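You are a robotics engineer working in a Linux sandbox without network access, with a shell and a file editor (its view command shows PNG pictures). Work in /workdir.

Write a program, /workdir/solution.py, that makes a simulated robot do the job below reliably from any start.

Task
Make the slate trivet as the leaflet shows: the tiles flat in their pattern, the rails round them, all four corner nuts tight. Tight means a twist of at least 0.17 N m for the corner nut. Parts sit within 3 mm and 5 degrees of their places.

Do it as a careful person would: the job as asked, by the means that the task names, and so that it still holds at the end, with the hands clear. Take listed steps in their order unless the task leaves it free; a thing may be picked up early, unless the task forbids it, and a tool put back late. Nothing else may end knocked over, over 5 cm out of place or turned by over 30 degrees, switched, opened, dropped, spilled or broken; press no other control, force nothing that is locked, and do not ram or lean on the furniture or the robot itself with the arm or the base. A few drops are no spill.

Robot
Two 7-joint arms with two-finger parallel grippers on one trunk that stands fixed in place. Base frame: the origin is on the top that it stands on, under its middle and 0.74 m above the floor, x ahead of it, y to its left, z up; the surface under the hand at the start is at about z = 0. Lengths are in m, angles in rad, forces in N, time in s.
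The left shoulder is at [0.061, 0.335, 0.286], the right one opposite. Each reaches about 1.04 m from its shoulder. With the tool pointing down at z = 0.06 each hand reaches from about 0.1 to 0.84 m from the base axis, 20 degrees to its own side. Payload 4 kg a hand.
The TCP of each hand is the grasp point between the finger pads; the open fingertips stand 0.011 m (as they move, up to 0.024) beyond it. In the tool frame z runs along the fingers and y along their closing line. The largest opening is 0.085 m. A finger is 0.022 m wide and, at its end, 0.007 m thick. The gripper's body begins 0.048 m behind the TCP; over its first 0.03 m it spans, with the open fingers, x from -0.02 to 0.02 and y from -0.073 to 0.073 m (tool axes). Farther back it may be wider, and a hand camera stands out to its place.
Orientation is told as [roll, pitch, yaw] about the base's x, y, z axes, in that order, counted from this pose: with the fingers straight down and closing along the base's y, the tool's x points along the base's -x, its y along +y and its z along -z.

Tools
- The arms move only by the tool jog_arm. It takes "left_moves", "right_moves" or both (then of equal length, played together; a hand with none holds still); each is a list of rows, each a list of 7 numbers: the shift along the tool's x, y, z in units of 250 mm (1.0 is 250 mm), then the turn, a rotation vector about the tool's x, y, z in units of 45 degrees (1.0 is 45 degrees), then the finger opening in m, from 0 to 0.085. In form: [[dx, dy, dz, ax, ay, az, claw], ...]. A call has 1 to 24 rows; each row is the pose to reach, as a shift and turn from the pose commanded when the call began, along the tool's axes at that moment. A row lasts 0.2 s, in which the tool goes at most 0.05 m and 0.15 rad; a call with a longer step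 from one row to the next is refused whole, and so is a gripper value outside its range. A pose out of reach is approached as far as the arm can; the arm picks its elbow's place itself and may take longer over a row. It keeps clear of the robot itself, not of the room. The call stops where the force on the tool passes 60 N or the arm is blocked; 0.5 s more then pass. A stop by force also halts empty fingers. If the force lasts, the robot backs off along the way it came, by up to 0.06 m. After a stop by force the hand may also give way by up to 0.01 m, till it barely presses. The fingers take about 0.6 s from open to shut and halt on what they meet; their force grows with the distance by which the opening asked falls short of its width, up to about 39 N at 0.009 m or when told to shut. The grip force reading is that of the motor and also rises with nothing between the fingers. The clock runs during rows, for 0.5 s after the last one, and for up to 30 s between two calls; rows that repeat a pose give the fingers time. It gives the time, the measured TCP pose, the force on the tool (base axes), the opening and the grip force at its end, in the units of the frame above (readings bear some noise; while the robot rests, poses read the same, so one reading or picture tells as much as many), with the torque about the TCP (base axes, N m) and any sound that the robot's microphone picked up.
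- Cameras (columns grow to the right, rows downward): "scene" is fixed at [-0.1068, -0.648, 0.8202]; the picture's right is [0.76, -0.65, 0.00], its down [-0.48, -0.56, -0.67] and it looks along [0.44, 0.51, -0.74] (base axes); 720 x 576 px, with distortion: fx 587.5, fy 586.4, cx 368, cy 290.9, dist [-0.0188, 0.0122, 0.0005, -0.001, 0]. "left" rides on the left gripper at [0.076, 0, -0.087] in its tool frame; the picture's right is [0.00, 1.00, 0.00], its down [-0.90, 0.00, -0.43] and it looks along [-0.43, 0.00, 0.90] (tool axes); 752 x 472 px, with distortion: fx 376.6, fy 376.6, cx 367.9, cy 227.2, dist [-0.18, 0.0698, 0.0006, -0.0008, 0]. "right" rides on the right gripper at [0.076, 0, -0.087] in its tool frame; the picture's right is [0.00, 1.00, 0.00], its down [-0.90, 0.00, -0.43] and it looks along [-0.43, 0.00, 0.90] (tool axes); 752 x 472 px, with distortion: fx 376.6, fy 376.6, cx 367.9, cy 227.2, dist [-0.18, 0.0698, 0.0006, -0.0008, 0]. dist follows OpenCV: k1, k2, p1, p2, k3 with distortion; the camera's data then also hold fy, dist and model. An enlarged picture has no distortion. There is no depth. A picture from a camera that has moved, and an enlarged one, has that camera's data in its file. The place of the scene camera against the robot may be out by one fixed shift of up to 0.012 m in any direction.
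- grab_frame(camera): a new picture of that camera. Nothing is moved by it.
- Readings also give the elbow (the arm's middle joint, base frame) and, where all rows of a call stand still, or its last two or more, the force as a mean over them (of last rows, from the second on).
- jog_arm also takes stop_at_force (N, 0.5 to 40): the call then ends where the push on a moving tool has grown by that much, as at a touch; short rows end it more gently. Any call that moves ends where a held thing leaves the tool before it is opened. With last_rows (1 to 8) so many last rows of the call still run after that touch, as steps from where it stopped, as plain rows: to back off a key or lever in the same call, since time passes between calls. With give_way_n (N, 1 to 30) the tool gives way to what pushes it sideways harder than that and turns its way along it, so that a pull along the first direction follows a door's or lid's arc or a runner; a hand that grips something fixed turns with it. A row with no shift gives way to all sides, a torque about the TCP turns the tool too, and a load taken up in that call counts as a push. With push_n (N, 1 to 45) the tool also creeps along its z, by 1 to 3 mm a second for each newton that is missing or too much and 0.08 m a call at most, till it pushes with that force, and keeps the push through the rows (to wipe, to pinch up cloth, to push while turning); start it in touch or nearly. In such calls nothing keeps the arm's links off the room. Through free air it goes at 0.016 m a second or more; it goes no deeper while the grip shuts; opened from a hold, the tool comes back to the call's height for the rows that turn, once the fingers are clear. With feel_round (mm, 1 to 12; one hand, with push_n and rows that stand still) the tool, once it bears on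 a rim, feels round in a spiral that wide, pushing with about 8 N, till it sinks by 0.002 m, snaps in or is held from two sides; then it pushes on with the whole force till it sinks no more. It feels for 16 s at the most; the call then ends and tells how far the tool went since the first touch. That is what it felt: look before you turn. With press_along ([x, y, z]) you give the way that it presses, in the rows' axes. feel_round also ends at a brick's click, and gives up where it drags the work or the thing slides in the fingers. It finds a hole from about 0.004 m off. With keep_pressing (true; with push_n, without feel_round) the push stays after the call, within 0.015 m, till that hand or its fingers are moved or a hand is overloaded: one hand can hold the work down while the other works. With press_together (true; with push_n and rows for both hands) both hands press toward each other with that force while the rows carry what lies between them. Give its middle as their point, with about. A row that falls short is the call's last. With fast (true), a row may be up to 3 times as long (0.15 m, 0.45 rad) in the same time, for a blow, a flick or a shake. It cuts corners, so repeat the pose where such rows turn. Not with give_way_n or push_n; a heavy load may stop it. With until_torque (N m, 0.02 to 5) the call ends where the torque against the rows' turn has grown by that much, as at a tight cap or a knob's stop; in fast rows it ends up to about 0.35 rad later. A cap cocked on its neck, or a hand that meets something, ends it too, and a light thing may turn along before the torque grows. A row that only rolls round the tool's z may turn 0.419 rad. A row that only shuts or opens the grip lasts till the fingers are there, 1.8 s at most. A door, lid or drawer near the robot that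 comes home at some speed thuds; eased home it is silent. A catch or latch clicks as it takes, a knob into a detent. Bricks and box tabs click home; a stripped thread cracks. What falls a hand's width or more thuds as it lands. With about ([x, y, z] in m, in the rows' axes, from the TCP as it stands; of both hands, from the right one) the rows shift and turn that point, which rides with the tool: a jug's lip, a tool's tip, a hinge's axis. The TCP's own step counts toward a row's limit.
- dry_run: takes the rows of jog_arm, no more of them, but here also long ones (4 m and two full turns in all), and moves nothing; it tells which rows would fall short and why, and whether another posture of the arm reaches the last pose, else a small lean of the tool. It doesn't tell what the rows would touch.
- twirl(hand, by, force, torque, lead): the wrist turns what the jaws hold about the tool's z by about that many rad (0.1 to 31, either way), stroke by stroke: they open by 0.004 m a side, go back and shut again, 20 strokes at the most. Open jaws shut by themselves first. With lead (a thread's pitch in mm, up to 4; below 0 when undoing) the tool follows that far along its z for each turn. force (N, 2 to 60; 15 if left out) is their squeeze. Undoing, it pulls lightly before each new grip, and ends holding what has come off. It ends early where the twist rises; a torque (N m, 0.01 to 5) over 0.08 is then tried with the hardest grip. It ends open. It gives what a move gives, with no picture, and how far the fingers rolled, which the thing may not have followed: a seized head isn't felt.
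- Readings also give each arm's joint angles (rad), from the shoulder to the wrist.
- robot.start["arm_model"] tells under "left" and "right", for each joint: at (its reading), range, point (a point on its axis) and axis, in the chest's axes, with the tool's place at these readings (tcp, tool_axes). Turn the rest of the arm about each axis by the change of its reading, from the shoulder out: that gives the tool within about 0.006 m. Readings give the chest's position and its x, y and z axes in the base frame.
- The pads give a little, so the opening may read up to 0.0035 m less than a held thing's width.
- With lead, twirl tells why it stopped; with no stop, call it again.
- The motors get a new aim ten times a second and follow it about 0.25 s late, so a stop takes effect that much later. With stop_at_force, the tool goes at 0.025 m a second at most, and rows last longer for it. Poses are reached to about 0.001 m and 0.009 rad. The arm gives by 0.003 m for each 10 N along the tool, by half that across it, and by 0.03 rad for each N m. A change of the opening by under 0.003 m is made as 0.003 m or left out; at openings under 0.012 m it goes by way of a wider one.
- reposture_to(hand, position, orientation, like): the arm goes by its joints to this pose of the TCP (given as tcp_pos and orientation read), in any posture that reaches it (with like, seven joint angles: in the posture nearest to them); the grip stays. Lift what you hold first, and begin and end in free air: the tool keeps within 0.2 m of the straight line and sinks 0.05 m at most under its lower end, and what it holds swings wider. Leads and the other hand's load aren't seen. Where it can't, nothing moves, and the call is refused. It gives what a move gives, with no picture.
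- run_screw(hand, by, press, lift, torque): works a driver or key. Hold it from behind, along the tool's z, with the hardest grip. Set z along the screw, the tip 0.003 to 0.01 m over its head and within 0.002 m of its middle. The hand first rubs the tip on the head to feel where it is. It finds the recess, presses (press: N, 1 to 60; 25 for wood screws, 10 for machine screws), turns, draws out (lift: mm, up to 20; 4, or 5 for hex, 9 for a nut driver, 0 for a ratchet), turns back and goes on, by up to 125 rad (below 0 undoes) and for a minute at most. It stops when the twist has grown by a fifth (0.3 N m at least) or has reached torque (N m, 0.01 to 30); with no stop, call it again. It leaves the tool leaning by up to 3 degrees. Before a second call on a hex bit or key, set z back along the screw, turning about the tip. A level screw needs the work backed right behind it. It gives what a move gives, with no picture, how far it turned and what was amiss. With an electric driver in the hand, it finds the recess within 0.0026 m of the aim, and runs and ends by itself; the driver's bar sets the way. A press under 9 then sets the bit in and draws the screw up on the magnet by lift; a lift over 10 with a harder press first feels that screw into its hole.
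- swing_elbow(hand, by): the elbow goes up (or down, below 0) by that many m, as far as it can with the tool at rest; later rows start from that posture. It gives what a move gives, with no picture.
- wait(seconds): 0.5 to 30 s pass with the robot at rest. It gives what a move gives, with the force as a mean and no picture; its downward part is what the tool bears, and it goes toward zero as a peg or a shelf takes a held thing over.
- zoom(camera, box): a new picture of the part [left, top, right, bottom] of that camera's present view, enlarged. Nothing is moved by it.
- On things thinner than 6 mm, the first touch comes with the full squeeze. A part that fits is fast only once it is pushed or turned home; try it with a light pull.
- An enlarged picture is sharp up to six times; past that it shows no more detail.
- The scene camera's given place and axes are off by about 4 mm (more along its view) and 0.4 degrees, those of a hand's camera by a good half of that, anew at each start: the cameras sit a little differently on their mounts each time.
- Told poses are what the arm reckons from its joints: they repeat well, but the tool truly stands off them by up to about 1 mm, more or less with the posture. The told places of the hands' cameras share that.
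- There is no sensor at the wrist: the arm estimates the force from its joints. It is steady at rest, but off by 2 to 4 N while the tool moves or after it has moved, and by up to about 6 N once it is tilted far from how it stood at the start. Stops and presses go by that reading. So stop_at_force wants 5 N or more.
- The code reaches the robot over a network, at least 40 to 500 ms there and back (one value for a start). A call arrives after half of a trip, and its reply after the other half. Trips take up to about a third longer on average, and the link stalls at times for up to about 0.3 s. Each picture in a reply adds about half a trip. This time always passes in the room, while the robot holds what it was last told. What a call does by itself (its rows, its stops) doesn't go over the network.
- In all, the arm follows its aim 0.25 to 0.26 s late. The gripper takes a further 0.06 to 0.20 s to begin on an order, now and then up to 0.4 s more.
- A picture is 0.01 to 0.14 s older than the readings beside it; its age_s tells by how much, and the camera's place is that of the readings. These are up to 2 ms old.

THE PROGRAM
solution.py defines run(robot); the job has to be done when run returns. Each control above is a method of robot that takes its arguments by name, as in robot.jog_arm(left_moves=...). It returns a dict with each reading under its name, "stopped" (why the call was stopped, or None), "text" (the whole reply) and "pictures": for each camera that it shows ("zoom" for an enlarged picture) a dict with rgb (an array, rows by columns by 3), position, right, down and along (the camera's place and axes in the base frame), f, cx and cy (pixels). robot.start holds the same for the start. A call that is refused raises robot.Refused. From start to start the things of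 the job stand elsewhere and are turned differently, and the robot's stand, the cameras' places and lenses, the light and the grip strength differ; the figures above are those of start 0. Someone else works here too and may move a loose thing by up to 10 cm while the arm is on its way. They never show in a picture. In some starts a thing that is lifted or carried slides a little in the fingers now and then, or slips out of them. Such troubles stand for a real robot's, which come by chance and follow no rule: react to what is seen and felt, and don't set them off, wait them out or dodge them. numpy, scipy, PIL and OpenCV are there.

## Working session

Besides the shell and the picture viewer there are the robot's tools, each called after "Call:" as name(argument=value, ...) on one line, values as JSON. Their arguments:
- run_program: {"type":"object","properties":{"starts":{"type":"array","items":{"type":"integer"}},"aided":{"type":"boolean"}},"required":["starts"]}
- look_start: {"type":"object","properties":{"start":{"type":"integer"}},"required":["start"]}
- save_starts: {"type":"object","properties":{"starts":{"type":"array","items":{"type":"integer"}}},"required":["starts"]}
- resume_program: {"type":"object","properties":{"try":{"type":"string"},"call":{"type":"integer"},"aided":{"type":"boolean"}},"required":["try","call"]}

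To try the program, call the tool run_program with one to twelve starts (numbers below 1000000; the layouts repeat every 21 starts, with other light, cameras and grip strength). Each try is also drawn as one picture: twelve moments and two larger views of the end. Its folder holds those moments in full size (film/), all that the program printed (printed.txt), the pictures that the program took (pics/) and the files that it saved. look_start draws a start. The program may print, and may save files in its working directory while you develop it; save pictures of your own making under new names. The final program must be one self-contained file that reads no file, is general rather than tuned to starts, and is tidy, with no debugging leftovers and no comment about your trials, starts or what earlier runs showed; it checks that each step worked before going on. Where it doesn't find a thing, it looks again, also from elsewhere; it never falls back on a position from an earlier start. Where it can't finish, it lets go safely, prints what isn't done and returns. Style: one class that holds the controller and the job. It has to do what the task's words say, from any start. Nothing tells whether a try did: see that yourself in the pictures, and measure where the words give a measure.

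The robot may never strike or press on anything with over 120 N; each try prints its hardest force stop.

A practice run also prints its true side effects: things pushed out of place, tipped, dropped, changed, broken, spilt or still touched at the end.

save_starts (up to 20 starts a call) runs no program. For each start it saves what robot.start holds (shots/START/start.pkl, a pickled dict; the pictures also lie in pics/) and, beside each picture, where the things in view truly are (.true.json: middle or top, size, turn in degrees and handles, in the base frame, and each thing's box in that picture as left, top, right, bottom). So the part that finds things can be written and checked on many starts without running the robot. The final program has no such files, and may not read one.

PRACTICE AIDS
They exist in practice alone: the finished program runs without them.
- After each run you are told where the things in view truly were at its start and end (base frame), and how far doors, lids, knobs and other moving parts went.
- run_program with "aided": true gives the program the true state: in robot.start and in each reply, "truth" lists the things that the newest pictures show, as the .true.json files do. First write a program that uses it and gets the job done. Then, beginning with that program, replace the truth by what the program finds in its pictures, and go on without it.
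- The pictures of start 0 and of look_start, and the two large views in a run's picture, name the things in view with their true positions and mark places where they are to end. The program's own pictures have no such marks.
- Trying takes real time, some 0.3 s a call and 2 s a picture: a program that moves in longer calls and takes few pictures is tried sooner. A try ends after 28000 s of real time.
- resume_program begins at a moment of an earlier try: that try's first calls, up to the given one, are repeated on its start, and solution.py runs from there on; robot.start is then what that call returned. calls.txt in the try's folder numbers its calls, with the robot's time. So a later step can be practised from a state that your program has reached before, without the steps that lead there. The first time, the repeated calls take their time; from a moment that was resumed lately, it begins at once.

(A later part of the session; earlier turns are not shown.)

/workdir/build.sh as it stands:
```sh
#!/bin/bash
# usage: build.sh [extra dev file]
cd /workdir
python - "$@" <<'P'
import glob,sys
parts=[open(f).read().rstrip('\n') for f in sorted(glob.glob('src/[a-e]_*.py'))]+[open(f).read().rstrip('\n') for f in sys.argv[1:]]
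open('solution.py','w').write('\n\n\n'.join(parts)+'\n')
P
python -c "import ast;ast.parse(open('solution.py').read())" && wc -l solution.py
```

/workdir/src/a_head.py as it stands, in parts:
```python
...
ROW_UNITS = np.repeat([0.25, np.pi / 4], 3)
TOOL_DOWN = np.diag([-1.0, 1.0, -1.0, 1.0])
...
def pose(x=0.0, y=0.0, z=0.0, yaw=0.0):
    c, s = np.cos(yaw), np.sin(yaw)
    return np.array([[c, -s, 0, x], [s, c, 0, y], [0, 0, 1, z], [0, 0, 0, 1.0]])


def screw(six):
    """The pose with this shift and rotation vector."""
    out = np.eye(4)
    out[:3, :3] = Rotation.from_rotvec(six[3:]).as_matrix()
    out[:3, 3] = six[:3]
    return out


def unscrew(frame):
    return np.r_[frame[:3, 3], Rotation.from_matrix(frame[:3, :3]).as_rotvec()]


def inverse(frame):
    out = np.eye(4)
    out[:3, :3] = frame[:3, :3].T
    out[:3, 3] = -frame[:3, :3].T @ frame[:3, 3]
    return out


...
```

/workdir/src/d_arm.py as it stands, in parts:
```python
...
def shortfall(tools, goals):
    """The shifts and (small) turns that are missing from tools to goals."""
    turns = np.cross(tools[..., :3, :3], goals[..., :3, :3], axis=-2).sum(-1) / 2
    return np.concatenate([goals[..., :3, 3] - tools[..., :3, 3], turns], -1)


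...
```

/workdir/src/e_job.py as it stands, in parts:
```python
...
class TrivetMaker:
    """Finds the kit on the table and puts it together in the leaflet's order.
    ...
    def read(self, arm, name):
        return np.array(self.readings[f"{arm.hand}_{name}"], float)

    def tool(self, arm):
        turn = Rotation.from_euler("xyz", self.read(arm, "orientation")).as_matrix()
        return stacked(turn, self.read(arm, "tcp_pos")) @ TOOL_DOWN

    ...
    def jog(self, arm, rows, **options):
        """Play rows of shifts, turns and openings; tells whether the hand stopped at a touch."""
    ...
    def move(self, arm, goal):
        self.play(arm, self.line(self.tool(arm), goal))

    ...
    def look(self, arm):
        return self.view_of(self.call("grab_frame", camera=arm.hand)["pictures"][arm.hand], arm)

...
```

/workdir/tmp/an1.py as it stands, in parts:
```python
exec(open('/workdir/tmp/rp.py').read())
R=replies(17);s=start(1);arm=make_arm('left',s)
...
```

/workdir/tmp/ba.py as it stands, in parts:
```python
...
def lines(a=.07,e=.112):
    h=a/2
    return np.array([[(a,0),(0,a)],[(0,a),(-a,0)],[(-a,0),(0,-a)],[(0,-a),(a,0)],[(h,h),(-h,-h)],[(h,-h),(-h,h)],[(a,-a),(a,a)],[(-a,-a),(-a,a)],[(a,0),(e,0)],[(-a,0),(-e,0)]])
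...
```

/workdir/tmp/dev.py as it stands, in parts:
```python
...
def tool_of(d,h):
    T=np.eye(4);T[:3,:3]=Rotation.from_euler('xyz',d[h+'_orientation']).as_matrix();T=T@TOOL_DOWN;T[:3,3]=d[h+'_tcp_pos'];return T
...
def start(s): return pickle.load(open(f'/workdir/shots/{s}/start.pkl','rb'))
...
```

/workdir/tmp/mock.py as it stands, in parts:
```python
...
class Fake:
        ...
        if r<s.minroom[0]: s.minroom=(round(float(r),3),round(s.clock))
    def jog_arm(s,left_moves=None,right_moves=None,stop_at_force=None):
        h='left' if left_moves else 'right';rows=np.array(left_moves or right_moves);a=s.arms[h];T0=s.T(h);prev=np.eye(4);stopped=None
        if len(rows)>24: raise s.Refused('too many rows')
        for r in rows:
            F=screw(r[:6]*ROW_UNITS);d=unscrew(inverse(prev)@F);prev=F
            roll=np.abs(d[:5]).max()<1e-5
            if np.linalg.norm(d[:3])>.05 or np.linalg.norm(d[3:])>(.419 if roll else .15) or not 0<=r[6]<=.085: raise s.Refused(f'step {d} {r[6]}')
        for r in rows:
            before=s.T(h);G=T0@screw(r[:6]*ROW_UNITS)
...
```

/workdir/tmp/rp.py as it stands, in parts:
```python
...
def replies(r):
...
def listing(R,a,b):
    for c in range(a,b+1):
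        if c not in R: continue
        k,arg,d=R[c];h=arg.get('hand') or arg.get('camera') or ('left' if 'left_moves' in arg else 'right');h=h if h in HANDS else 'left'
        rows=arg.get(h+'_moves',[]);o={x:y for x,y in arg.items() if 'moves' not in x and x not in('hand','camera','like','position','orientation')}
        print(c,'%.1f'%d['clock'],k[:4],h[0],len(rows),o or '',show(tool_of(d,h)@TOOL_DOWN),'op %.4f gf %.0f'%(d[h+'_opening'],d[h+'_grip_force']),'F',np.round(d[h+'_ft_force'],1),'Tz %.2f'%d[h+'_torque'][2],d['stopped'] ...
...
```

```bash
cd /workdir; cat > tmp/an2.py <<'P'
exec(open('/workdir/tmp/rp.py').read())
R=replies(17);s=start(1)
C=tool_of(s,'left');M=C
for c in range(1,130):
    k,a,d=R[c];N=tool_of(d,'left')
    if 'left_moves' in a and not d['stopped']:
        rows=np.array(a['left_moves']);F=screw(rows[-1,:6]*ROW_UNITS);C=C@F
        print(c,len(rows),'row',np.round(rows[-1,:6]*ROW_UNITS*1000,1),'vs meas',np.round(shortfall(M@F,N)*1000,1),'vs cmd',np.round(shortfall(C,N)*1000,1))
    elif k!='grab_frame' and 'right_moves' not in a: C=N;print(c,k,d['stopped'])
    M=N
P
python tmp/an2.py | cut -c1-200
```

```text
1 7 row [ -54.5 -202.1  148.9    0.     0.   261.8] vs meas [-0.6 -0.3 -1.2  5.7  5.7 -0.2] vs cmd [-0.6 -0.3 -1.2  5.7  5.7 -0.2]
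3 15 row [   28.4    14.6    69.1     9.2    -1.3 -1832.8] vs meas [ 0.4 -0.5  0.6 -3.  -2.   5.2] vs cmd [-0.6 -0.4 -0.3  2.7  3.7  5. ]
5 15 row [   21.2    25.    -69.4     1.3    -3.9 -1827.4] vs meas [ 0.   1.   0.6 -1.9 -4.6 -5.2] vs cmd [-0.2  0.3  0.3  0.8 -0.9 -0.2]
7 15 row [   28.9    15.1    70.8     5.8    -0.  -1837.8] vs meas [ 0.1 -0.2 -0.6  2.7 -0.7 -1.8] vs cmd [-0.   0.2 -0.3  3.5 -1.6 -2. ]
9 12 row [ 353.5   72.8 -169.7    1.9   -2.1   92.6] vs meas [-0.8  0.1 -0.8 -3.5  2.8  1.6] vs cmd [-0.4 -0.1 -0.1  0.   1.2 -0.4]
28 reposture_to None
29 7 row [156.6 158.1 -77.9   1.6  -2.3 361.6] vs meas [ 0.9 -1.2  0.1 -4.8  3.3 -1.4] vs cmd [ 0.9 -1.2  0.1 -4.8  3.3 -1.4]
32 24 row [-506.9 -161.8  169.6    6.2    4.2 3065.5] vs meas [ 0.6  0.9 -1.2  3.8 -0.3  4.4] vs cmd [ 0.4 -0.7  1.2 -0.   2.9  3. ]
33 2 row [ 21.7  43.4  12.7   0.5   4.  259.8] vs meas [ 0.4  0.1  0.6 -3.1 -4.4 -9.2] vs cmd [ 0.8 -0.7  1.9 -3.1 -1.5 -6.2]
35 2 row [ -0.8  -0.2  48.4  -5.   -2.  -15.2] vs meas [-0.9  0.2 -0.3  6.5  1.6  1.8] vs cmd [-0.  -0.6  1.6  3.4  0.1 -4.4]
36 5 row [ 0.1 -1.  21.7  3.   6.   1.8] vs meas [-0.4 -0.1  1.1 -3.1 -4.4  1.8] vs cmd [-0.5 -0.7  2.7  0.3 -4.3 -2.6]
37 1 row [0. 0. 0. 0. 0. 0.] vs meas [-0.3 -1.   1.9 -3.3  7.9 -3. ] vs cmd [-0.8 -1.7  4.6 -3.   3.6 -5.7]
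38 1 row [0. 0. 0. 0. 0. 0.] vs meas [-0.3  0.2  0.1  3.1  4.4  2. ] vs cmd [-1.1 -1.5  4.7  0.1  8.  -3.7]
39 wait None
40 2 row [  0.3   0.3 -53.    0.    0.    0. ] vs meas [ 0.9  0.5 -3.1 -4.6 -2.   1. ] vs cmd [ 0.9  0.5 -3.1 -4.6 -2.   1. ]
41 2 row [ -0.2   0.1 -16.9   2.   -9.    1.8] vs meas [-0.1  0.4 -0.3 -0.4 -1.9 -1.2] vs cmd [ 0.7  1.  -3.4 -5.  -4.  -0.2]
43 wait None
44 7 row [ -47.5  -58.5 -101.5   -0.8    1.9 -837.6] vs meas [-0.9  0.2  1.  -5.   0.2  5.4] vs cmd [-0.9  0.2  1.  -5.   0.2  5.4]
46 4 row [-21.9 134.5   1.3   2.3  -4.5 325.4] vs meas [-0.1 -0.6 -1.1  6.8 -5.3 -1.6] vs cmd [-0.7 -1.1  0.2  1.8 -5.1  3.8]
48 12 row [  -22.6  -135.5    -0.     -9.4    -1.3 -1521.6] vs meas [ 0.2  1.  -1.1 -6.   3.7 -3.4] vs cmd [-0.7  0.3 -0.1 -4.3 -1.5  0.4]
50 4 row [ -47.9 -120.1   -1.5    5.     5.    -3.4] vs meas [-0.7  0.1  1.4  2.4 -1.5  4.6] vs cmd [-1.4  0.4  0.7 -1.8 -2.9  5. ]
52 9 row [   71.8   -11.8   102.7    -0.7    -2.9 -1107.5] vs meas [ 0.3 -0.2 -0.6  3.4  1.3  0.5] vs cmd [-1.   0.3  0.2  1.5 -1.6  5.5]
54 2 row [-0.5 -0.  47.4 -2.  -3.   1.9] vs meas [-0.  -0.1  0.4 -0.  -0.  -2.1] vs cmd [-0.9  0.3  0.6  1.5 -1.6  3.4]
55 5 row [ 0.1 -0.  22.4 -0.   0.  -2.1] vs meas [ 0.5 -0.4 -0.4  0.   0.  -0.1] vs cmd [-0.4 -0.1  0.2  1.5 -1.6  3.3]
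56 1 row [0. 0. 0. 0. 0. 0.] vs meas [ 0.  -0.1  0.   2.  -0.4 -2. ] vs cmd [-0.4 -0.2  0.2  3.5 -2.1  1.3]
57 5 row [ -42.1   76.2  -64.1    0.2   -2.  -166.2] vs meas [-0.2  0.7 -0.4 -2.   0.1 -1.2] vs cmd [-0.7  0.4 -0.3  1.5 -2.   0.1]
59 1 row [-0.7  1.5  9.4  4.6  0.8 -7.8] vs meas [ 0.   0.1  0.9 -1.  -4.5  0.2] vs cmd [-0.7  0.5  0.6  0.4 -6.5  0.4]
60 7 row [-0.  -0.  32.9  4.6  0.8  0.2] vs meas [-0.5  0.2 -0.5 -3.7  2.6  0.2] vs cmd [-1.   0.8  0.  -3.3 -3.9  0.6]
61 1 row [0. 0. 0. 0. 0. 0.] vs meas [ 0.3 -0.1  0.2  3.1  1.9 -0. ] vs cmd [-0.7  0.7  0.2 -0.2 -2.1  0.6]
62 2 row [ -0.1  -0.6 -70.    0.    0.    0. ] vs meas [-0.5  0.3  0.6 -0.1 -2.   0. ] vs cmd [-1.3  1.   0.8 -0.3 -4.1  0.6]
64 22 row [-154.6 -209.6   23.8    1.1   10.3 2792. ] vs meas [ 0.3 -1.4 -0.5  5.8  4.9 -2.2] vs cmd [-0.8 -0.6 -0.5  5.5  0.9 -1.5]
66 2 row [-1.4  0.6 47.4  3.   7.  -2.7] vs meas [ 0.8  0.1  0.4 -2.5  1.3  1.3] vs cmd [-0.1 -0.3 -0.1  3.   2.2 -0.3]
67 5 row [-0.2  0.7 22.4  2.  -2.   1.3] vs meas [ 0.   0.6 -0.4 -3.5  1.  -0.7] vs cmd [-0.1  0.4 -0.4 -0.4  3.2 -1. ]
68 1 row [0. 0. 0. 0. 0. 0.] vs meas [-0.1 -0.5  0.4  3.  -6.4  0. ] vs cmd [-0.2 -0.1 -0.   2.6 -3.2 -1. ]
69 wait None
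70 2 row [  0.1  -0.4 -61.4   0.    0.    0. ] vs meas [0.3 0.2 0.2 0.  0.  0. ] vs cmd [0.3 0.2 0.2 0.  0.  0. ]
72 24 row [  -15.5  -412.2     1.8     6.7   -14.5 -2591.6] vs meas [-0.5  1.5 -1.4 -1.9  8.   7.5] vs cmd [-0.2  1.8 -1.7 -1.9  8.   7.5]
73 2 row [  -4.    -3.8   -1.8   -6.7   -2.5 -193.6] vs meas [ 0.4 -0.6  0.7  0.5 -7.4 -8.6] vs cmd [ 0.3  1.1 -1.  -1.5  0.5 -1.1]
75 1 row [-0.7 -0.1  9.4  1.6  2.3 -4.5] vs meas [-0.8  0.1 -0.9 -0.3  0.5  3.5] vs cmd [-0.5  1.3 -1.9 -1.7  1.   2.4]
76 1 row [-0.1  0.8 -0.9 -0.5  0.3  3.5] vs meas [ 0.2  0.8  0.4 -0.3  0.5  3.5] vs cmd [-0.3  2.1 -1.5 -2.   1.5  5.9]
77 1 row [-0.9 -0.2  0.4 -0.5  0.3  3.5] vs meas [-0.5 -1.1  0.1 -0.3  0.5 -4.5] vs cmd [-0.8  1.1 -1.4 -2.3  1.9  1.4]
78 1 row [ 1.1  0.4  0.1 -0.4  0.3 -4.5] vs meas [ 0.1  0.7 -0.3  0.7  0.4  3.5] vs cmd [-0.7  1.8 -1.8 -1.6  2.3  4.9]
79 7 row [-0.8 -0.1 31.7 -0.5 -0.7  3.5] vs meas [-0.2 -0.4  0.8  0.7  0.4  3.5] vs cmd [-1.   1.4 -1.  -0.8  2.7  8.4]
80 1 row [0. 0. 0. 0. 0. 0.] vs meas [ 0.4 -0.4  0.1 -0.  -0.  -5. ] vs cmd [-0.6  1.  -0.9 -0.8  2.7  3.4]
81 2 row [  0.2   0.  -70.    0.    0.    0. ] vs meas [ 0.5  0.3 -0.1 -0.1 -2.  -0. ] vs cmd [ 0.1  1.4 -1.  -0.9  0.7  3.4]
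83 9 row [ 275.3   18.9   29.3    2.9   -2.2 -646.4] vs meas [ 0.3 -0.7 -0.5 -2.2 -0.3  1.6] vs cmd [-0.6  0.7 -1.8 -3.2  0.5  5. ]
85 2 row [ 0.4 -0.5 47.4 -1.   2.  -0.9] vs meas [-0.3  0.9 -0.3 -2.2 -0.3 -0.9] vs cmd [-0.9  1.4 -2.1 -5.4  0.2  4.1]
86 5 row [-0.9 -0.2 21.7 -1.   2.  -0.9] vs meas [ 0.2  0.1 -0.7 -1.1  1.7 -2.9] vs cmd [-0.7  1.4 -2.7 -6.5  1.8  1.1]
87 1 row [0. 0. 0. 0. 0. 0.] vs meas [-0.6 -0.3  1.6  6.9  2.3  2. ] vs cmd [-1.3  1.1 -1.1  0.4  4.1  3.1]
88 15 row [-215.5 -250.   -63.5   -8.6   -7.3 1426.7] vs meas [ 0.5 -0.   0.1 -8.5 -3.5 -1.3] vs cmd [ 0.4  0.8 -0.8 -8.   0.6  1.9]
90 1 row [-0.5 -0.9 21.7  8.8 -2.7 -1.1] vs meas [-0.6 -0.   0.   4.1 -2.6  1. ] vs cmd [-0.2  0.6 -0.8 -4.  -2.   2.8]
91 1 row [ 0.5  0.4  0.  -1.2 -4.7  0.9] vs meas [ 0.3  1.  -0.7  0.3  8.9  0.9] vs cmd [ 0.1  1.6 -1.5 -3.6  6.8  3.7]
92 1 row [-0.9  0.5 -0.7 -6.2  6.3  1. ] vs meas [-0.2 -0.3  0.5 -1.7 -3.8 -1. ] vs cmd [-0.1  1.3 -1.  -5.3  3.1  2.7]
93 5 row [ 0.4 -0.2 21.   3.8 -1.7 -1.1] vs meas [-0.4  0.1  0.2  0.5 -3.2  1. ] vs cmd [-0.6  1.3 -0.7 -4.8 -0.1  3.7]
94 1 row [0. 0. 0. 0. 0. 0.] vs meas [-0.1  0.1 -0.2  0.  -0.  -2. ] vs cmd [-0.7  1.4 -0.9 -4.8 -0.1  1.7]
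95 2 row [ -0.1   0.4 -70.    0.    0.    0. ] vs meas [ 0.8 -0.4  0.5 -1.5 -1.3  0. ] vs cmd [ 0.1  1.3 -0.4 -6.3 -1.4  1.7]
97 2 row [-0.8 -2.1 50.8  7.   2.   0. ] vs meas [-0.1  0.4 -0.5  5.2  4.7  2. ] vs cmd [ 0.   1.4 -0.9 -1.1  3.3  3.7]
98 jog_arm stopped in row 3 (left hand): the force on the tool changed by as much as was asked; the commanded pose now lies on the row's line, as far along as the tool got
99 10 row [-47.6 -47.2   1.6   0.    0.    0. ] vs meas [ 0.7 -0.1  1.5 -2.3 -3.4  0. ] vs cmd [ 0.7 -0.1  1.5 -2.3 -3.4  0. ]
100 1 row [-0.4 -0.6 -0.   0.   0.   0. ] vs meas [-1.3  0.2  0.2  3.   4.1 -0. ] vs cmd [-0.5  0.   1.7  0.7  0.7 -0. ]
101 1 row [0.8 1.  0.  0.  0.  0. ] vs meas [-1.2  0.1  0.   0.   0.   0. ] vs cmd [-1.7  0.1  1.7  0.7  0.7 -0. ]
102 2 row [-34.6   0.4 -39.4   1.    1.    0. ] vs meas [ 1.2  0.1 -0.9 -4.3 -1.2  2. ] vs cmd [-0.4  0.1  0.8 -3.6 -0.5  2. ]
104 2 row [33.7 -1.5 30.9  4.   2.   0. ] vs meas [ 0.   0.2 -0.9  3.8  6.2 -0. ] vs cmd [-0.4  0.2 -0.2  0.3  5.7  2. ]
105 jog_arm stopped in row 3 (left hand): the force on the tool changed by as much as was asked; the commanded pose now lies on the row's line, as far along as the tool got
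106 2 row [0.5 0.7 1.6 0.  0.  0. ] vs meas [-1.   0.3  1.5 -4.4 -2.6 -2. ] vs cmd [-1.   0.3  1.5 -4.4 -2.6 -2. ]
107 1 row [0.5 0.9 0.  0.  0.  0. ] vs meas [-0.9  0.3 -0.   0.1  2.8  0. ] vs cmd [-1.8  0.6  1.5 -4.2  0.2 -2. ]
108 1 row [ 0.5  0.8 -0.   0.   0.   0. ] vs meas [-0.4 -0.  -0.   0.   0.   0. ] vs cmd [-2.2  0.5  1.5 -4.2  0.2 -2. ]
109 2 row [-34.6  -0.7 -39.8  -2.   -2.   -2. ] vs meas [ 1.3 -0.2 -1.5  2.  -2.2 -0. ] vs cmd [-0.9  0.6  0.1 -2.2 -2.  -2. ]
116 12 row [ 150.6 -245.8 -285.    -1.4   -2.5 -575.2] vs meas [-1.3  0.7 -0.3 -2.7 -2.4  3.8] vs cmd [-1.4  2.  -0.9 -4.1 -2.3  1.8]
```

```bash
cd /workdir; cat > tmp/exp_q.py <<'P'
def run(robot):
    j = TrivetMaker(robot); arm = j.arms[0]
    j.move(arm, pose(0.38, 0.15, 0.16, 0.4) @ TOOL_DOWN)
    T0 = j.tool(arm); out = []
    def go(tag, rows):
        j.jog(arm, [[*r, 0.085] for r in rows])
        e = unscrew(inverse(T0) @ j.tool(arm)) * 1000
        print(tag, np.round(e, 1), (j.read(arm, "joint angles") * 1000).round().astype(int))
    np.set_printoptions(suppress=True, linewidth=200)
    for k in range(4): go("zero", [np.zeros(6)])
    for k in range(20): go("x+", [[0.0002, 0, 0, 0, 0, 0]])
    for k in range(10): go("x-", [[-0.0002, 0, 0, 0, 0, 0]])
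    for k in range(14): go("yaw+", [[0, 0, 0, 0, 0, 0.0015]])
    for k in range(8): go("yaw-", [[0, 0, 0, 0, 0, -0.0015]])
    for k in range(4):
        go("down", [[0, 0, 0.01, 0, 0, 0]]); go("up", [[0, 0, -0.01, 0, 0, 0]])
    for k in range(4):
        go("downup", [[0, 0, 0.01, 0, 0, 0], [0, 0, 0, 0, 0, 0]])
    for k in range(12): go("z+", [[0, 0, 0.001, 0, 0, 0]])
P
./build.sh tmp/exp_q.py
```

```text
1812 solution.py
```

Call:
run_program(starts=[1])

```text
start 1: the program ran to its end; ended at 64 s after 81 calls; force stops 0; side effects: none; picture: runs/018_start1/film.png
truly, at the start (base frame, m): trivet board middle [0.445, -0.001, 0.025], turned -93.0 degrees; long rail middle [0.132, -0.043, 0.008], turned 107.0 degrees; short rail middle [0.458, 0.197, 0.008], turned 4.0 degrees; long rail middle [0.251, -0.008, 0.008], turned -103.0 degrees; short rail middle [0.44, -0.193, 0.008], turned 2.0 degrees; orange square tile middle [0.566, 0.316, 0.006], turned 34.0 degrees; orange square tile middle [0.574, -0.269, 0.006], turned 38.0 degrees; green square tile middle [0.208, -0.466, 0.006], turned 180.0 degrees; green square tile middle [0.68, 0.398, 0.006], turned -173.0 degrees; beige corner tile middle [0.391, 0.307, 0.006], turned -93.0 degrees; beige corner tile middle [0.408, -0.263, 0.006], turned -100.0 degrees; beige corner tile middle [0.528, -0.388, 0.006], turned 157.0 degrees; beige corner tile middle [0.271, 0.343, 0.006], turned -114.0 degrees; black end tile middle [0.171, -0.318, 0.006], turned -11.0 degrees; grey end tile middle [0.206, 0.229, 0.006], turned -155.0 degrees; grey end tile middle [0.459, 0.511, 0.006], turned -56.0 degrees
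truly, at the end (base frame, m): trivet board middle [0.445, -0.001, 0.025], turned -93.0 degrees; long rail middle [0.132, -0.043, 0.008], turned 107.0 degrees; short rail middle [0.458, 0.197, 0.008], turned 4.0 degrees; long rail middle [0.251, -0.008, 0.008], turned -103.0 degrees; short rail middle [0.44, -0.193, 0.008], turned 2.0 degrees; orange square tile middle [0.566, 0.316, 0.006], turned 34.0 degrees; orange square tile middle [0.574, -0.269, 0.006], turned 38.0 degrees; green square tile middle [0.208, -0.466, 0.006], turned 180.0 degrees; green square tile middle [0.68, 0.398, 0.006], turned -173.0 degrees; beige corner tile middle [0.391, 0.307, 0.006], turned -93.0 degrees; beige corner tile middle [0.408, -0.263, 0.006], turned -100.0 degrees; beige corner tile middle [0.528, -0.388, 0.006], turned 157.0 degrees; beige corner tile middle [0.271, 0.343, 0.006], turned -114.0 degrees; black end tile middle [0.171, -0.318, 0.006], turned -11.0 degrees; grey end tile middle [0.206, 0.229, 0.006], turned -155.0 degrees; grey end tile middle [0.459, 0.511, 0.006], turned -56.0 degrees
8 2025]
yaw+ [ 2.2 -0.4  0.6 -2.  -0.  17. ] [ 164  372 -456 1979  216  838 2025]
yaw+ [ 2.1 -0.4  0.5  0.   0.  17. ] [ 164  372 -456 1979  216  838 2025]
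yaw- [ 2.1 -0.4  0.5  0.   0.  17. ] [ 164  372 -456 1979  216  838 2025]
yaw- [ 2.1 -0.4  0.5  0.   0.  17. ] [ 164  372 -456 1979  216  838 2025]
yaw- [ 2.1 -0.4  0.5  0.   0.  17. ] [ 164  372 -456 1979  216  838 2025]
yaw- [ 2.1 -0.4  0.5  0.   0.  17. ] [ 164  372 -456 1979  216  838 2025]
yaw- [ 2.2 -0.4  0.6 -2.  -0.   9. ] [ 166  372 -454 1979  216  838 2016]
yaw- [ 2.1 -0.4  0.5  0.   0.   9. ] [ 164  372 -454 1979  216  838 2016]
yaw- [ 2.1 -0.4  0.6  0.   0.   9. ] [ 164  372 -454 1979  216  838 2016]
yaw- [ 2.1 -0.4  0.6  0.   0.   9. ] [ 164  372 -454 1979  216  838 2016]
down [ 1.9 -0.3 10.4 -2.  -0.   7. ] [ 173  389 -447 1993  230  808 2004]
up [ 2.6 -0.2 -0.1  0.   0.   8. ] [ 162  370 -456 1981  216  838 2016]
down [ 2.1 -0.6 10.3 -2.  -0.   8. ] [ 171  391 -449 1993  232  806 2002]
up [ 2.4 -0.1  0.   0.   0.   8. ] [ 161  370 -459 1981  218  838 2014]
down [ 2.  -0.1 10.  -2.  -0.   8. ] [ 169  389 -450 1993  232  808 2002]
up [ 2.5 -0.1 -0.4  0.   0.   8. ] [ 161  370 -461 1981  218  838 2014]
down [ 2.5 -0.3 10.5 -2.  -0.   8. ] [ 169  391 -452 1995  234  806 2000]
up [ 1.8 -0.1 -0.3  0.   0.   8. ] [ 157  372 -463 1977  220  840 2014]
downup [ 2.3 -0.6  0.   0.   0.   8. ] [ 159  372 -464 1979  220  840 2011]
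downup [ 1.8 -0.6  0.5  0.   0.   8. ] [ 157  374 -464 1979  222  838 2011]
downup [ 2.  -0.5  0.3  0.   0.   8. ] [ 155  374 -466 1979  223  840 2009]
downup [ 1.9 -0.3  0.1  0.   0.   7. ] [ 154  374 -468 1979  223  840 2009]
z+ [ 2.2 -0.5  1.3 -2.  -0.   9. ] [ 155  375 -468 1981  225  836 2007]
z+ [ 2.3 -0.2  2.3 -2.  -0.   9. ] [ 155  377 -466 1983  227  833 2005]
z+ [ 2.2 -0.5  3.5 -2.  -0.   9. ] [ 157  379 -466 1984  229  829 2005]
z+ [ 2.3 -0.5  4.7 -2.  -0.   9. ] [ 157  380 -464 1986  229  826 2004]
z+ [ 2.1 -0.3  5.6  0.   0.   9. ] [ 159  382 -464 1988  230  822 2002]
z+ [ 2.1 -0.2  5.6  0.   0.   9. ] [ 159  382 -464 1988  230  822 2002]
z+ [ 2.  -0.7  7.   0.   0.   9. ] [ 161  386 -463 1988  234  819 2000]
z+ [ 2.  -0.8  8.  -2.  -0.   9. ] [ 161  387 -463 1990  234  815 1998]
z+ [ 2.1 -0.7  9.2 -2.  -0.   9. ] [ 162  391 -461 1991  236  812 1997]
z+ [ 2.1 -0.7 10.2 -2.  -0.   9. ] [ 162  393 -461 1993  237  808 1995]
z+ [ 2.3 -0.3 11.1 -2.  -0.   9. ] [ 164  394 -461 1995  239  805 1993]
z+ [ 2.1 -0.4 12.5 -2.  -0.   9. ] [ 164  396 -459 1997  241  801 1993]
```

```bash
cd /workdir; cat runs/018_start1/printed.txt
```

```text
zero [-0.1 -0.1  0.   0.   0.   0. ] [ 164  372 -450 1976  215  840 2014]
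zero [ 0.  -0.1  0.   0.   0.   0. ] [ 164  372 -450 1976  215  840 2014]
zero [ 0.  -0.1  0.   0.   0.   0. ] [ 164  372 -450 1976  215  840 2014]
zero [ 0.  -0.1  0.   0.   0.   0. ] [ 164  372 -450 1976  215  840 2014]
x+ [ 0.  -0.1  0.   0.   0.   0. ] [ 164  372 -450 1976  215  840 2014]
x+ [ 0.  -0.1  0.   0.   0.   0. ] [ 164  372 -450 1976  215  840 2014]
x+ [ 0.  -0.1  0.   0.   0.   0. ] [ 164  372 -450 1976  215  840 2014]
x+ [ 1.1 -0.4  0.1  0.   0.   0. ] [ 166  372 -450 1977  215  840 2012]
x+ [ 1.1 -0.3  0.1  0.   0.   0. ] [ 166  372 -450 1977  215  840 2012]
x+ [ 1.1 -0.4  0.2  0.   0.   0. ] [ 166  372 -450 1977  215  840 2012]
x+ [ 1.1 -0.3  0.1  0.   0.   0. ] [ 166  372 -450 1977  215  840 2012]
x+ [ 1.1 -0.3  0.1  0.   0.   0. ] [ 166  372 -450 1977  215  840 2012]
x+ [ 2.3 -0.2  0.1  0.   0.   0. ] [ 168  370 -450 1979  215  838 2009]
x+ [ 2.1 -0.2  0.   0.   0.   0. ] [ 168  370 -450 1979  215  838 2009]
x+ [ 2.1 -0.2  0.1  0.   0.   0. ] [ 168  370 -450 1979  215  838 2009]
x+ [ 2.1 -0.2  0.1  0.   0.   0. ] [ 168  370 -450 1979  215  838 2009]
x+ [ 2.1 -0.2  0.1  0.   0.   0. ] [ 168  370 -450 1979  215  838 2009]
x+ [ 3.2 -0.5  0.   0.   0.   0. ] [ 169  370 -452 1981  215  838 2007]
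x+ [ 3.2 -0.5  0.   0.   0.   0. ] [ 168  370 -452 1981  215  838 2007]
x+ [ 3.2 -0.4  0.   0.   0.   0. ] [ 168  370 -452 1981  215  838 2007]
x+ [ 3.2 -0.5  0.   0.   0.   0. ] [ 168  370 -452 1981  215  838 2007]
x+ [ 3.2 -0.5  0.   0.   0.   0. ] [ 168  370 -452 1981  215  838 2007]
x+ [ 4.  -0.7 -0.1  0.   0.   0. ] [ 171  368 -452 1983  215  836 2005]
x+ [ 3.9 -0.7 -0.1  0.   0.   0. ] [ 169  368 -452 1983  215  836 2005]
x- [ 3.9 -0.6 -0.1  0.   0.   0. ] [ 169  368 -452 1983  215  836 2005]
x- [ 3.9 -0.6 -0.1  0.   0.   0. ] [ 169  368 -452 1983  215  836 2005]
x- [ 3.  -0.5  0.3  0.   0.   0. ] [ 168  370 -452 1981  215  838 2007]
x- [ 3.1 -0.4  0.4 -2.   0.  -0. ] [ 168  370 -452 1981  215  838 2007]
x- [ 3.1 -0.4  0.3  0.   0.   0. ] [ 168  370 -452 1981  215  838 2007]
x- [ 3.1 -0.5  0.4  0.   0.   0. ] [ 168  370 -452 1981  215  838 2007]
x- [ 3.1 -0.5  0.4  0.   0.   0. ] [ 168  370 -452 1981  215  838 2007]
x- [ 2.  -0.4  0.5  0.   0.   0. ] [ 166  370 -450 1979  215  838 2009]
x- [ 2.1 -0.4  0.5 -2.   0.  -0. ] [ 166  370 -450 1979  215  838 2009]
x- [ 2.1 -0.4  0.5  0.   0.   0. ] [ 166  370 -450 1979  215  838 2009]
yaw+ [ 2.1 -0.4  0.5  0.   0.   0. ] [ 166  370 -450 1979  215  838 2009]
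yaw+ [ 2.1 -0.4  0.5  0.   0.   0. ] [ 166  370 -450 1979  215  838 2009]
yaw+ [ 2.1 -0.4  0.5  0.   0.   0. ] [ 166  370 -450 1979  215  838 2009]
yaw+ [ 2.1 -0.4  0.5  0.   0.   0. ] [ 166  370 -450 1979  215  838 2009]
yaw+ [ 2.1 -0.4  0.5  0.   0.   0. ] [ 166  370 -450 1979  215  838 2009]
yaw+ [ 2.1 -0.4  0.5  0.   0.   9. ] [ 164  372 -454 1979  216  838 2018]
yaw+ [ 2.1 -0.4  0.6 -2.  -0.   9. ] [ 166  372 -454 1979  216  838 2018]
yaw+ [ 2.1 -0.4  0.5  0.   0.   9. ] [ 166  372 -454 1979  216  838 2018]
yaw+ [ 2.1 -0.4  0.5  0.   0.   9. ] [ 166  372 -454 1979  216  838 2018]
yaw+ [ 2.1 -0.4  0.5  0.   0.   9. ] [ 164  372 -454 1979  216  838 2018]
yaw+ [ 2.1 -0.4  0.5  0.   0.   9. ] [ 166  372 -454 1979  216  838 2018]
yaw+ [ 2.1 -0.4  0.5  0.   0.  17. ] [ 162  372 -456 1979  216  838 2025]
yaw+ [ 2.2 -0.4  0.6 -2.  -0.  17. ] [ 164  372 -456 1979  216  838 2025]
yaw+ [ 2.1 -0.4  0.5  0.   0.  17. ] [ 164  372 -456 1979  216  838 2025]
yaw- [ 2.1 -0.4  0.5  0.   0.  17. ] [ 164  372 -456 1979  216  838 2025]
yaw- [ 2.1 -0.4  0.5  0.   0.  17. ] [ 164  372 -456 1979  216  838 2025]
yaw- [ 2.1 -0.4  0.5  0.   0.  17. ] [ 164  372 -456 1979  216  838 2025]
yaw- [ 2.1 -0.4  0.5  0.   0.  17. ] [ 164  372 -456 1979  216  838 2025]
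yaw- [ 2.2 -0.4  0.6 -2.  -0.   9. ] [ 166  372 -454 1979  216  838 2016]
yaw- [ 2.1 -0.4  0.5  0.   0.   9. ] [ 164  372 -454 1979  216  838 2016]
yaw- [ 2.1 -0.4  0.6  0.   0.   9. ] [ 164  372 -454 1979  216  838 2016]
yaw- [ 2.1 -0.4  0.6  0.   0.   9. ] [ 164  372 -454 1979  216  838 2016]
down [ 1.9 -0.3 10.4 -2.  -0.   7. ] [ 173  389 -447 1993  230  808 2004]
up [ 2.6 -0.2 -0.1  0.   0.   8. ] [ 162  370 -456 1981  216  838 2016]
down [ 2.1 -0.6 10.3 -2.  -0.   8. ] [ 171  391 -449 1993  232  806 2002]
up [ 2.4 -0.1  0.   0.   0.   8. ] [ 161  370 -459 1981  218  838 2014]
down [ 2.  -0.1 10.  -2.  -0.   8. ] [ 169  389 -450 1993  232  808 2002]
up [ 2.5 -0.1 -0.4  0.   0.   8. ] [ 161  370 -461 1981  218  838 2014]
down [ 2.5 -0.3 10.5 -2.  -0.   8. ] [ 169  391 -452 1995  234  806 2000]
up [ 1.8 -0.1 -0.3  0.   0.   8. ] [ 157  372 -463 1977  220  840 2014]
downup [ 2.3 -0.6  0.   0.   0.   8. ] [ 159  372 -464 1979  220  840 2011]
downup [ 1.8 -0.6  0.5  0.   0.   8. ] [ 157  374 -464 1979  222  838 2011]
downup [ 2.  -0.5  0.3  0.   0.   8. ] [ 155  374 -466 1979  223  840 2009]
downup [ 1.9 -0.3  0.1  0.   0.   7. ] [ 154  374 -468 1979  223  840 2009]
z+ [ 2.2 -0.5  1.3 -2.  -0.   9. ] [ 155  375 -468 1981  225  836 2007]
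z+ [ 2.3 -0.2  2.3 -2.  -0.   9. ] [ 155  377 -466 1983  227  833 2005]
z+ [ 2.2 -0.5  3.5 -2.  -0.   9. ] [ 157  379 -466 1984  229  829 2005]
z+ [ 2.3 -0.5  4.7 -2.  -0.   9. ] [ 157  380 -464 1986  229  826 2004]
z+ [ 2.1 -0.3  5.6  0.   0.   9. ] [ 159  382 -464 1988  230  822 2002]
z+ [ 2.1 -0.2  5.6  0.   0.   9. ] [ 159  382 -464 1988  230  822 2002]
z+ [ 2.  -0.7  7.   0.   0.   9. ] [ 161  386 -463 1988  234  819 2000]
z+ [ 2.  -0.8  8.  -2.  -0.   9. ] [ 161  387 -463 1990  234  815 1998]
z+ [ 2.1 -0.7  9.2 -2.  -0.   9. ] [ 162  391 -461 1991  236  812 1997]
z+ [ 2.1 -0.7 10.2 -2.  -0.   9. ] [ 162  393 -461 1993  237  808 1995]
z+ [ 2.3 -0.3 11.1 -2.  -0.   9. ] [ 164  394 -461 1995  239  805 1993]
z+ [ 2.1 -0.4 12.5 -2.  -0.   9. ] [ 164  396 -459 1997  241  801 1993]
```

```bash
cd /workdir; cat > tmp/exp_q.py <<'P'
def run(robot):
    j = TrivetMaker(robot); arm = j.arms[0]
    j.move(arm, pose(0.38, 0.15, 0.16, 0.7) @ TOOL_DOWN)
    T0 = j.tool(arm); C = [np.eye(4)]; lines = []
    def go(tag, rows):
        j.jog(arm, [[*r, 0.085] for r in rows]); C[0] = C[0] @ screw(np.array(rows[-1], float))
        e = unscrew(inverse(T0) @ j.tool(arm)) * 1000
        lines.append(f"{tag} {np.round(unscrew(C[0]) * 1000, 1)} {np.round(e, 1)} base {np.round((j.tool(arm) - T0)[:3, 3] * 1000, 1)}")
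    np.set_printoptions(suppress=True, linewidth=200)
    for k in range(8): go("big", [[0.01, 0.01, 0, 0, 0, 0], [0.0003, 0, 0, 0, 0, 0]])
    for k in range(8): go("bigyaw", [[0, 0, 0, 0, 0, 0.1], [0, 0, 0, 0, 0, 0.003]])
    for k in range(20): go("diag", [[0.0002, 0.0001, 0, 0, 0, 0]])
    for k in range(10): go("zx", [[0.0002, 0, 0.01 * (-1) ** k, 0, 0, 0]])
    for k in range(10): go("1.5", [[0, 0.0025, 0, 0, 0, 0]])
    for k in range(8): go("zyaw", [[0, 0, 0.01 * (-1) ** k, 0, 0, 0.002]])
    for k in range(8): go("yawtilt", [[0, 0, 0, 0.002, 0, 0.1], [0, 0, 0, 0.002, 0, 0]])
    open("log.txt", "w").write("\n".join(lines))
P
./build.sh tmp/exp_q.py
```

```text
1810 solution.py
```

Call:
run_program(starts=[1])

```text
start 1: the program ran to its end; ended at 62 s after 73 calls; force stops 0; side effects: none; picture: runs/019_start1/film.png
truly, at the start (base frame, m): trivet board middle [0.445, -0.001, 0.025], turned -93.0 degrees; long rail middle [0.132, -0.043, 0.008], turned 107.0 degrees; short rail middle [0.458, 0.197, 0.008], turned 4.0 degrees; long rail middle [0.251, -0.008, 0.008], turned -103.0 degrees; short rail middle [0.44, -0.193, 0.008], turned 2.0 degrees; orange square tile middle [0.566, 0.316, 0.006], turned 34.0 degrees; orange square tile middle [0.574, -0.269, 0.006], turned 38.0 degrees; green square tile middle [0.208, -0.466, 0.006], turned 180.0 degrees; green square tile middle [0.68, 0.398, 0.006], turned -173.0 degrees; beige corner tile middle [0.391, 0.307, 0.006], turned -93.0 degrees; beige corner tile middle [0.408, -0.263, 0.006], turned -100.0 degrees; beige corner tile middle [0.528, -0.388, 0.006], turned 157.0 degrees; beige corner tile middle [0.271, 0.343, 0.006], turned -114.0 degrees; black end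 tile middle [0.171, -0.318, 0.006], turned -11.0 degrees; grey end tile middle [0.206, 0.229, 0.006], turned -155.0 degrees; grey end tile middle [0.459, 0.511, 0.006], turned -56.0 degrees
truly, at the end (base frame, m): trivet board middle [0.445, -0.001, 0.025], turned -93.0 degrees; long rail middle [0.132, -0.043, 0.008], turned 107.0 degrees; short rail middle [0.458, 0.197, 0.008], turned 4.0 degrees; long rail middle [0.251, -0.008, 0.008], turned -103.0 degrees; short rail middle [0.44, -0.193, 0.008], turned 2.0 degrees; orange square tile middle [0.566, 0.316, 0.006], turned 34.0 degrees; orange square tile middle [0.574, -0.269, 0.006], turned 38.0 degrees; green square tile middle [0.208, -0.466, 0.006], turned 180.0 degrees; green square tile middle [0.68, 0.398, 0.006], turned -173.0 degrees; beige corner tile middle [0.391, 0.307, 0.006], turned -93.0 degrees; beige corner tile middle [0.408, -0.263, 0.006], turned -100.0 degrees; beige corner tile middle [0.528, -0.388, 0.006], turned 157.0 degrees; beige corner tile middle [0.271, 0.343, 0.006], turned -114.0 degrees; black end tile middle [0.171, -0.318, 0.006], turned -11.0 degrees; grey end tile middle [0.206, 0.229, 0.006], turned -155.0 degrees; grey end tile middle [0.459, 0.511, 0.006], turned -56.0 degrees
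```

```bash
cd /workdir; cat runs/019_start1/log.txt
```

```text
big [0.3 0.  0.  0.  0.  0. ] [ 0.6 -0.2  0.1  2.   1.   2. ] base [-0.3 -0.5 -0.1]
big [0.6 0.  0.  0.  0.  0. ] [ 0.8 -0.6 -0.6  2.   1.   2. ] base [-0.2 -1.   0.6]
big [0.9 0.  0.  0.  0.  0. ] [ 0.8 -0.2  0.   2.   1.   2. ] base [-0.5 -0.7  0. ]
big [1.2 0.  0.  0.  0.  0. ] [ 1.  -0.1 -0.5  2.   1.   2. ] base [-0.7 -0.7  0.5]
big [1.5 0.  0.  0.  0.  0. ] [1.2 0.2 0.  2.  1.  2. ] base [-1.  -0.6  0. ]
big [1.8 0.  0.  0.  0.  0. ] [ 1.7 -0.1 -0.1  2.   1.   2. ] base [-1.2 -1.2  0.1]
big [2.1 0.  0.  0.  0.  0. ] [ 1.9 -0.5 -0.3  2.   1.   2. ] base [-1.1 -1.6  0.3]
big [2.4 0.  0.  0.  0.  0. ] [ 2.6 -0.3 -0.5  3.   2.   3. ] base [-1.8 -1.9  0.5]
bigyaw [2.4 0.  0.  0.  0.  3. ] [ 2.2 -0.5 -0.3  4.  -0.  -0. ] base [-1.3 -1.8  0.3]
bigyaw [2.4 0.  0.  0.  0.  6. ] [ 2.5 -0.5 -0.4  4.  -0.   3. ] base [-1.6 -2.   0.4]
bigyaw [2.4 0.  0.  0.  0.  9. ] [ 2.4 -0.5 -0.2  4.  -0.  11. ] base [-1.5 -1.9  0.2]
bigyaw [ 2.4  0.   0.   0.   0.  12. ] [ 3.1 -0.3 -0.2  4.  -0.   7. ] base [-2.2 -2.2  0.2]
bigyaw [ 2.4  0.   0.   0.   0.  15. ] [ 2.4 -0.3 -0.2  4.  -2.  16. ] base [-1.6 -1.8  0.2]
bigyaw [ 2.4  0.   0.   0.   0.  18. ] [ 2.3 -0.3 -0.1  4.  -2.  14. ] base [-1.6 -1.7  0.1]
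bigyaw [ 2.4  0.   0.   0.   0.  21. ] [ 2.3 -0.3 -0.1  4.  -2.  19. ] base [-1.6 -1.7  0.1]
bigyaw [ 2.4  0.   0.   0.   0.  24. ] [ 2.5 -0.3 -0.1  4.  -2.  23. ] base [-1.7 -1.8  0.1]
diag [ 2.6  0.1  0.   0.   0.  24. ] [ 2.4 -0.3 -0.2  4.  -2.  23. ] base [-1.6 -1.8  0.2]
diag [ 2.8  0.2  0.   0.   0.  24. ] [ 2.5 -0.3 -0.2  4.  -2.  23. ] base [-1.7 -1.8  0.2]
diag [ 3.   0.3  0.   0.   0.  24. ] [ 3.3 -0.1 -0.2  4.  -2.  25. ] base [-2.5 -2.2  0.2]
diag [ 3.2  0.4  0.   0.   0.  24. ] [ 3.3 -0.1 -0.3  4.  -2.  23. ] base [-2.5 -2.2  0.3]
diag [ 3.4  0.5  0.   0.   0.  24. ] [ 3.3 -0.1 -0.2  4.  -2.  23. ] base [-2.5 -2.2  0.2]
diag [ 3.6  0.6  0.   0.   0.  24. ] [ 3.3 -0.1 -0.2  4.  -2.  23. ] base [-2.5 -2.2  0.2]
diag [ 3.8  0.7  0.   0.   0.  24. ] [ 3.3 -0.1 -0.2  4.  -2.  23. ] base [-2.5 -2.2  0.2]
diag [ 4.   0.8  0.   0.   0.  24. ] [ 4.4  0.3 -0.3  4.  -2.  25. ] base [-3.5 -2.6  0.3]
diag [ 4.2  0.9  0.   0.   0.  24. ] [ 4.2  0.3 -0.4  4.  -2.  23. ] base [-3.4 -2.5  0.4]
diag [ 4.4  1.   0.   0.   0.  24. ] [ 4.3  0.3 -0.3  4.  -2.  23. ] base [-3.5 -2.5  0.3]
diag [ 4.6  1.2  0.   0.   0.  24. ] [ 4.3  0.3 -0.3  4.  -2.  23. ] base [-3.5 -2.5  0.3]
diag [ 4.8  1.3  0.   0.   0.  24. ] [ 4.3  0.3 -0.3  4.  -2.  23. ] base [-3.5 -2.5  0.3]
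diag [ 5.   1.4  0.   0.   0.  24. ] [ 5.4  0.5 -0.1  4.  -2.  25. ] base [-4.4 -3.1  0.1]
diag [ 5.2  1.5  0.   0.   0.  24. ] [ 5.3  0.4 -0.1  4.  -2.  23. ] base [-4.3 -3.1  0.1]
diag [ 5.4  1.6  0.   0.   0.  24. ] [ 5.3  0.5 -0.1  4.  -2.  23. ] base [-4.4 -3.   0.1]
diag [ 5.6  1.7  0.   0.   0.  24. ] [ 5.   1.3  0.   4.  -2.  23. ] base [-4.7 -2.2  0. ]
diag [ 5.8  1.8  0.   0.   0.  24. ] [ 6.2  1.8 -0.2  4.  -2.  25. ] base [-5.9 -2.6  0.2]
diag [ 6.   1.9  0.   0.   0.  24. ] [ 6.1  1.7 -0.2  4.  -2.  23. ] base [-5.8 -2.6  0.2]
diag [ 6.2  2.   0.   0.   0.  24. ] [ 6.1  1.7 -0.2  4.  -2.  23. ] base [-5.8 -2.6  0.2]
diag [ 6.4  2.1  0.   0.   0.  24. ] [ 6.1  1.7 -0.2  4.  -2.  23. ] base [-5.8 -2.6  0.2]
zx [ 6.6  2.1 10.   0.   0.  24. ] [ 7.   1.9  9.5  4.  -2.  25. ] base [-6.6 -3.  -9.5]
zx [ 6.8  2.1  0.   0.   0.  24. ] [ 7.1  1.9 -0.6  6.  -2.  23. ] base [-6.7 -3.1  0.6]
zx [ 7.   2.1 10.   0.   0.  24. ] [ 7.   1.8 10.5  2.  -2.1 25. ] base [ -6.6  -3.1 -10.5]
zx [ 7.2  2.1  0.   0.   0.  24. ] [ 7.2  1.7 -0.4  6.  -2.  23. ] base [-6.6 -3.3  0.4]
zx [ 7.4  2.1 10.   0.   0.  24. ] [ 8.1  1.8 10.1  4.  -2.  25. ] base [ -7.4  -3.8 -10.1]
zx [ 7.6  2.1  0.   0.   0.  24. ] [ 8.2  1.8 -0.7  6.  -2.  23. ] base [-7.4 -3.9  0.7]
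zx [ 7.8  2.1 10.   0.   0.  24. ] [ 7.8  1.8  9.8  4.  -2.  23. ] base [-7.2 -3.6 -9.8]
zx [ 8.   2.1  0.   0.   0.  24. ] [ 8.4  2.  -0.3  6.  -2.  23. ] base [-7.7 -3.9  0.3]
zx [ 8.2  2.1 10.   0.   0.  24. ] [ 8.   1.5  9.9  4.  -2.  23. ] base [-7.1 -4.  -9.9]
zx [ 8.4  2.1  0.   0.   0.  24. ] [ 8.5  1.5 -0.4  6.  -2.  25. ] base [-7.5 -4.3  0.4]
1.5 [ 8.3  4.6  0.   0.   0.  24. ] [ 8.8  4.  -0.1  4.  -2.  23. ] base [-9.3 -2.6  0.1]
1.5 [ 8.2  7.1  0.   0.   0.  24. ] [ 8.3  6.1 -0.2  4.  -2.  23. ] base [-10.3  -0.7   0.2]
1.5 [ 8.2  9.6  0.   0.   0.  24. ] [ 7.9  8.8 -0.   6.  -2.  23. ] base [-11.7   1.7   0.1]
1.5 [ 8.1 12.1  0.   0.   0.  24. ] [ 8.1 11.5 -0.1  6.  -2.  23. ] base [-13.6   3.6   0.2]
1.5 [ 8.1 14.6  0.   0.   0.  24. ] [ 8.5 14.1 -0.3  4.  -2.  23. ] base [-15.6   5.3   0.4]
1.5 [ 8.  17.1  0.   0.   0.  24. ] [ 7.9 16.5 -0.1  4.  -2.  23. ] base [-16.7   7.5   0.2]
1.5 [ 7.9 19.6  0.   0.   0.  24. ] [ 8.  19.4 -0.1  4.  -2.  25. ] base [-18.6   9.7   0.2]
1.5 [ 7.9 22.1  0.   0.   0.  24. ] [ 8.4 21.4  0.   4.  -2.  23. ] base [-20.2  10.9   0.1]
1.5 [ 7.8 24.6  0.   0.   0.  24. ] [ 7.8 24.   0.   4.  -2.  25. ] base [-21.4  13.3   0.1]
1.5 [ 7.8 27.1  0.   0.   0.  24. ] [ 7.6 26.7  0.3  4.  -2.  23. ] base [-23.   15.5  -0.2]
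zyaw [ 7.8 27.1 10.   0.   0.  26. ] [ 8.1 26.4  9.7  4.  -2.  23. ] base [-23.3  15.   -9.6]
zyaw [ 7.8 27.1  0.   0.   0.  28. ] [ 7.8 27.   0.1  6.  -2.  25. ] base [-23.4  15.6   0. ]
zyaw [ 7.8 27.1 10.   0.   0.  30. ] [ 8.3 26.9 10.1  3.9 -0.1 32. ] base [-23.7  15.3 -10. ]
zyaw [ 7.8 27.1  0.   0.   0.  32. ] [ 7.5 27.1 -0.1  4.  -2.1 32. ] base [-23.2  15.9   0.2]
zyaw [ 7.8 27.1 10.   0.   0.  34. ] [ 7.7 26.6  9.4  3.9 -0.1 32. ] base [-23.1  15.4  -9.3]
zyaw [ 7.8 27.1  0.   0.   0.  36. ] [ 7.8 27.5 -0.3  4.  -2.1 32. ] base [-23.7  16.    0.4]
zyaw [ 7.8 27.1 10.   0.   0.  38. ] [ 7.9 26.6 10.2  3.9 -0.1 32. ] base [-23.2  15.3 -10.1]
zyaw [ 7.8 27.1  0.   0.   0.  40. ] [ 7.9 27.2 -0.9  4.  -2.1 40. ] base [-23.6  15.7   1. ]
yawtilt [ 7.8 27.1  0.   2.   0.  40. ] [ 8.1 26.9 -0.5  3.9 -1.1 37. ] base [-23.5  15.4   0.6]
yawtilt [ 7.8 27.1  0.   4.   0.1 40. ] [ 7.6 26.8 -0.5  3.9 -0.1 44. ] base [-23.1  15.6   0.6]
yawtilt [ 7.8 27.1  0.   6.   0.1 40. ] [ 8.  26.6 -0.6  8.9  0.  38. ] base [-23.2  15.2   0.7]
yawtilt [ 7.8 27.1  0.   8.   0.2 40. ] [ 7.9 26.8 -0.5  8.9  0.  38. ] base [-23.3  15.4   0.6]
yawtilt [ 7.8 27.1  0.  10.   0.2 40. ] [ 7.7 27.2 -0.3  8.9  0.  41. ] base [-23.4  15.9   0.4]
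yawtilt [ 7.8 27.1  0.  12.   0.2 40. ] [ 7.7 27.2 -0.4 15.9 -0.8 40. ] base [-23.4  15.8   0.5]
yawtilt [ 7.8 27.1  0.  14.   0.3 40. ] [ 7.8 26.8 -0.4 17.9  0.2 40. ] base [-23.2  15.5   0.5]
yawtilt [ 7.8 27.1  0.  16.   0.3 40. ] [ 7.7 26.7 -0.3 17.9  0.2 39. ] base [-23.1  15.5   0.4]
```

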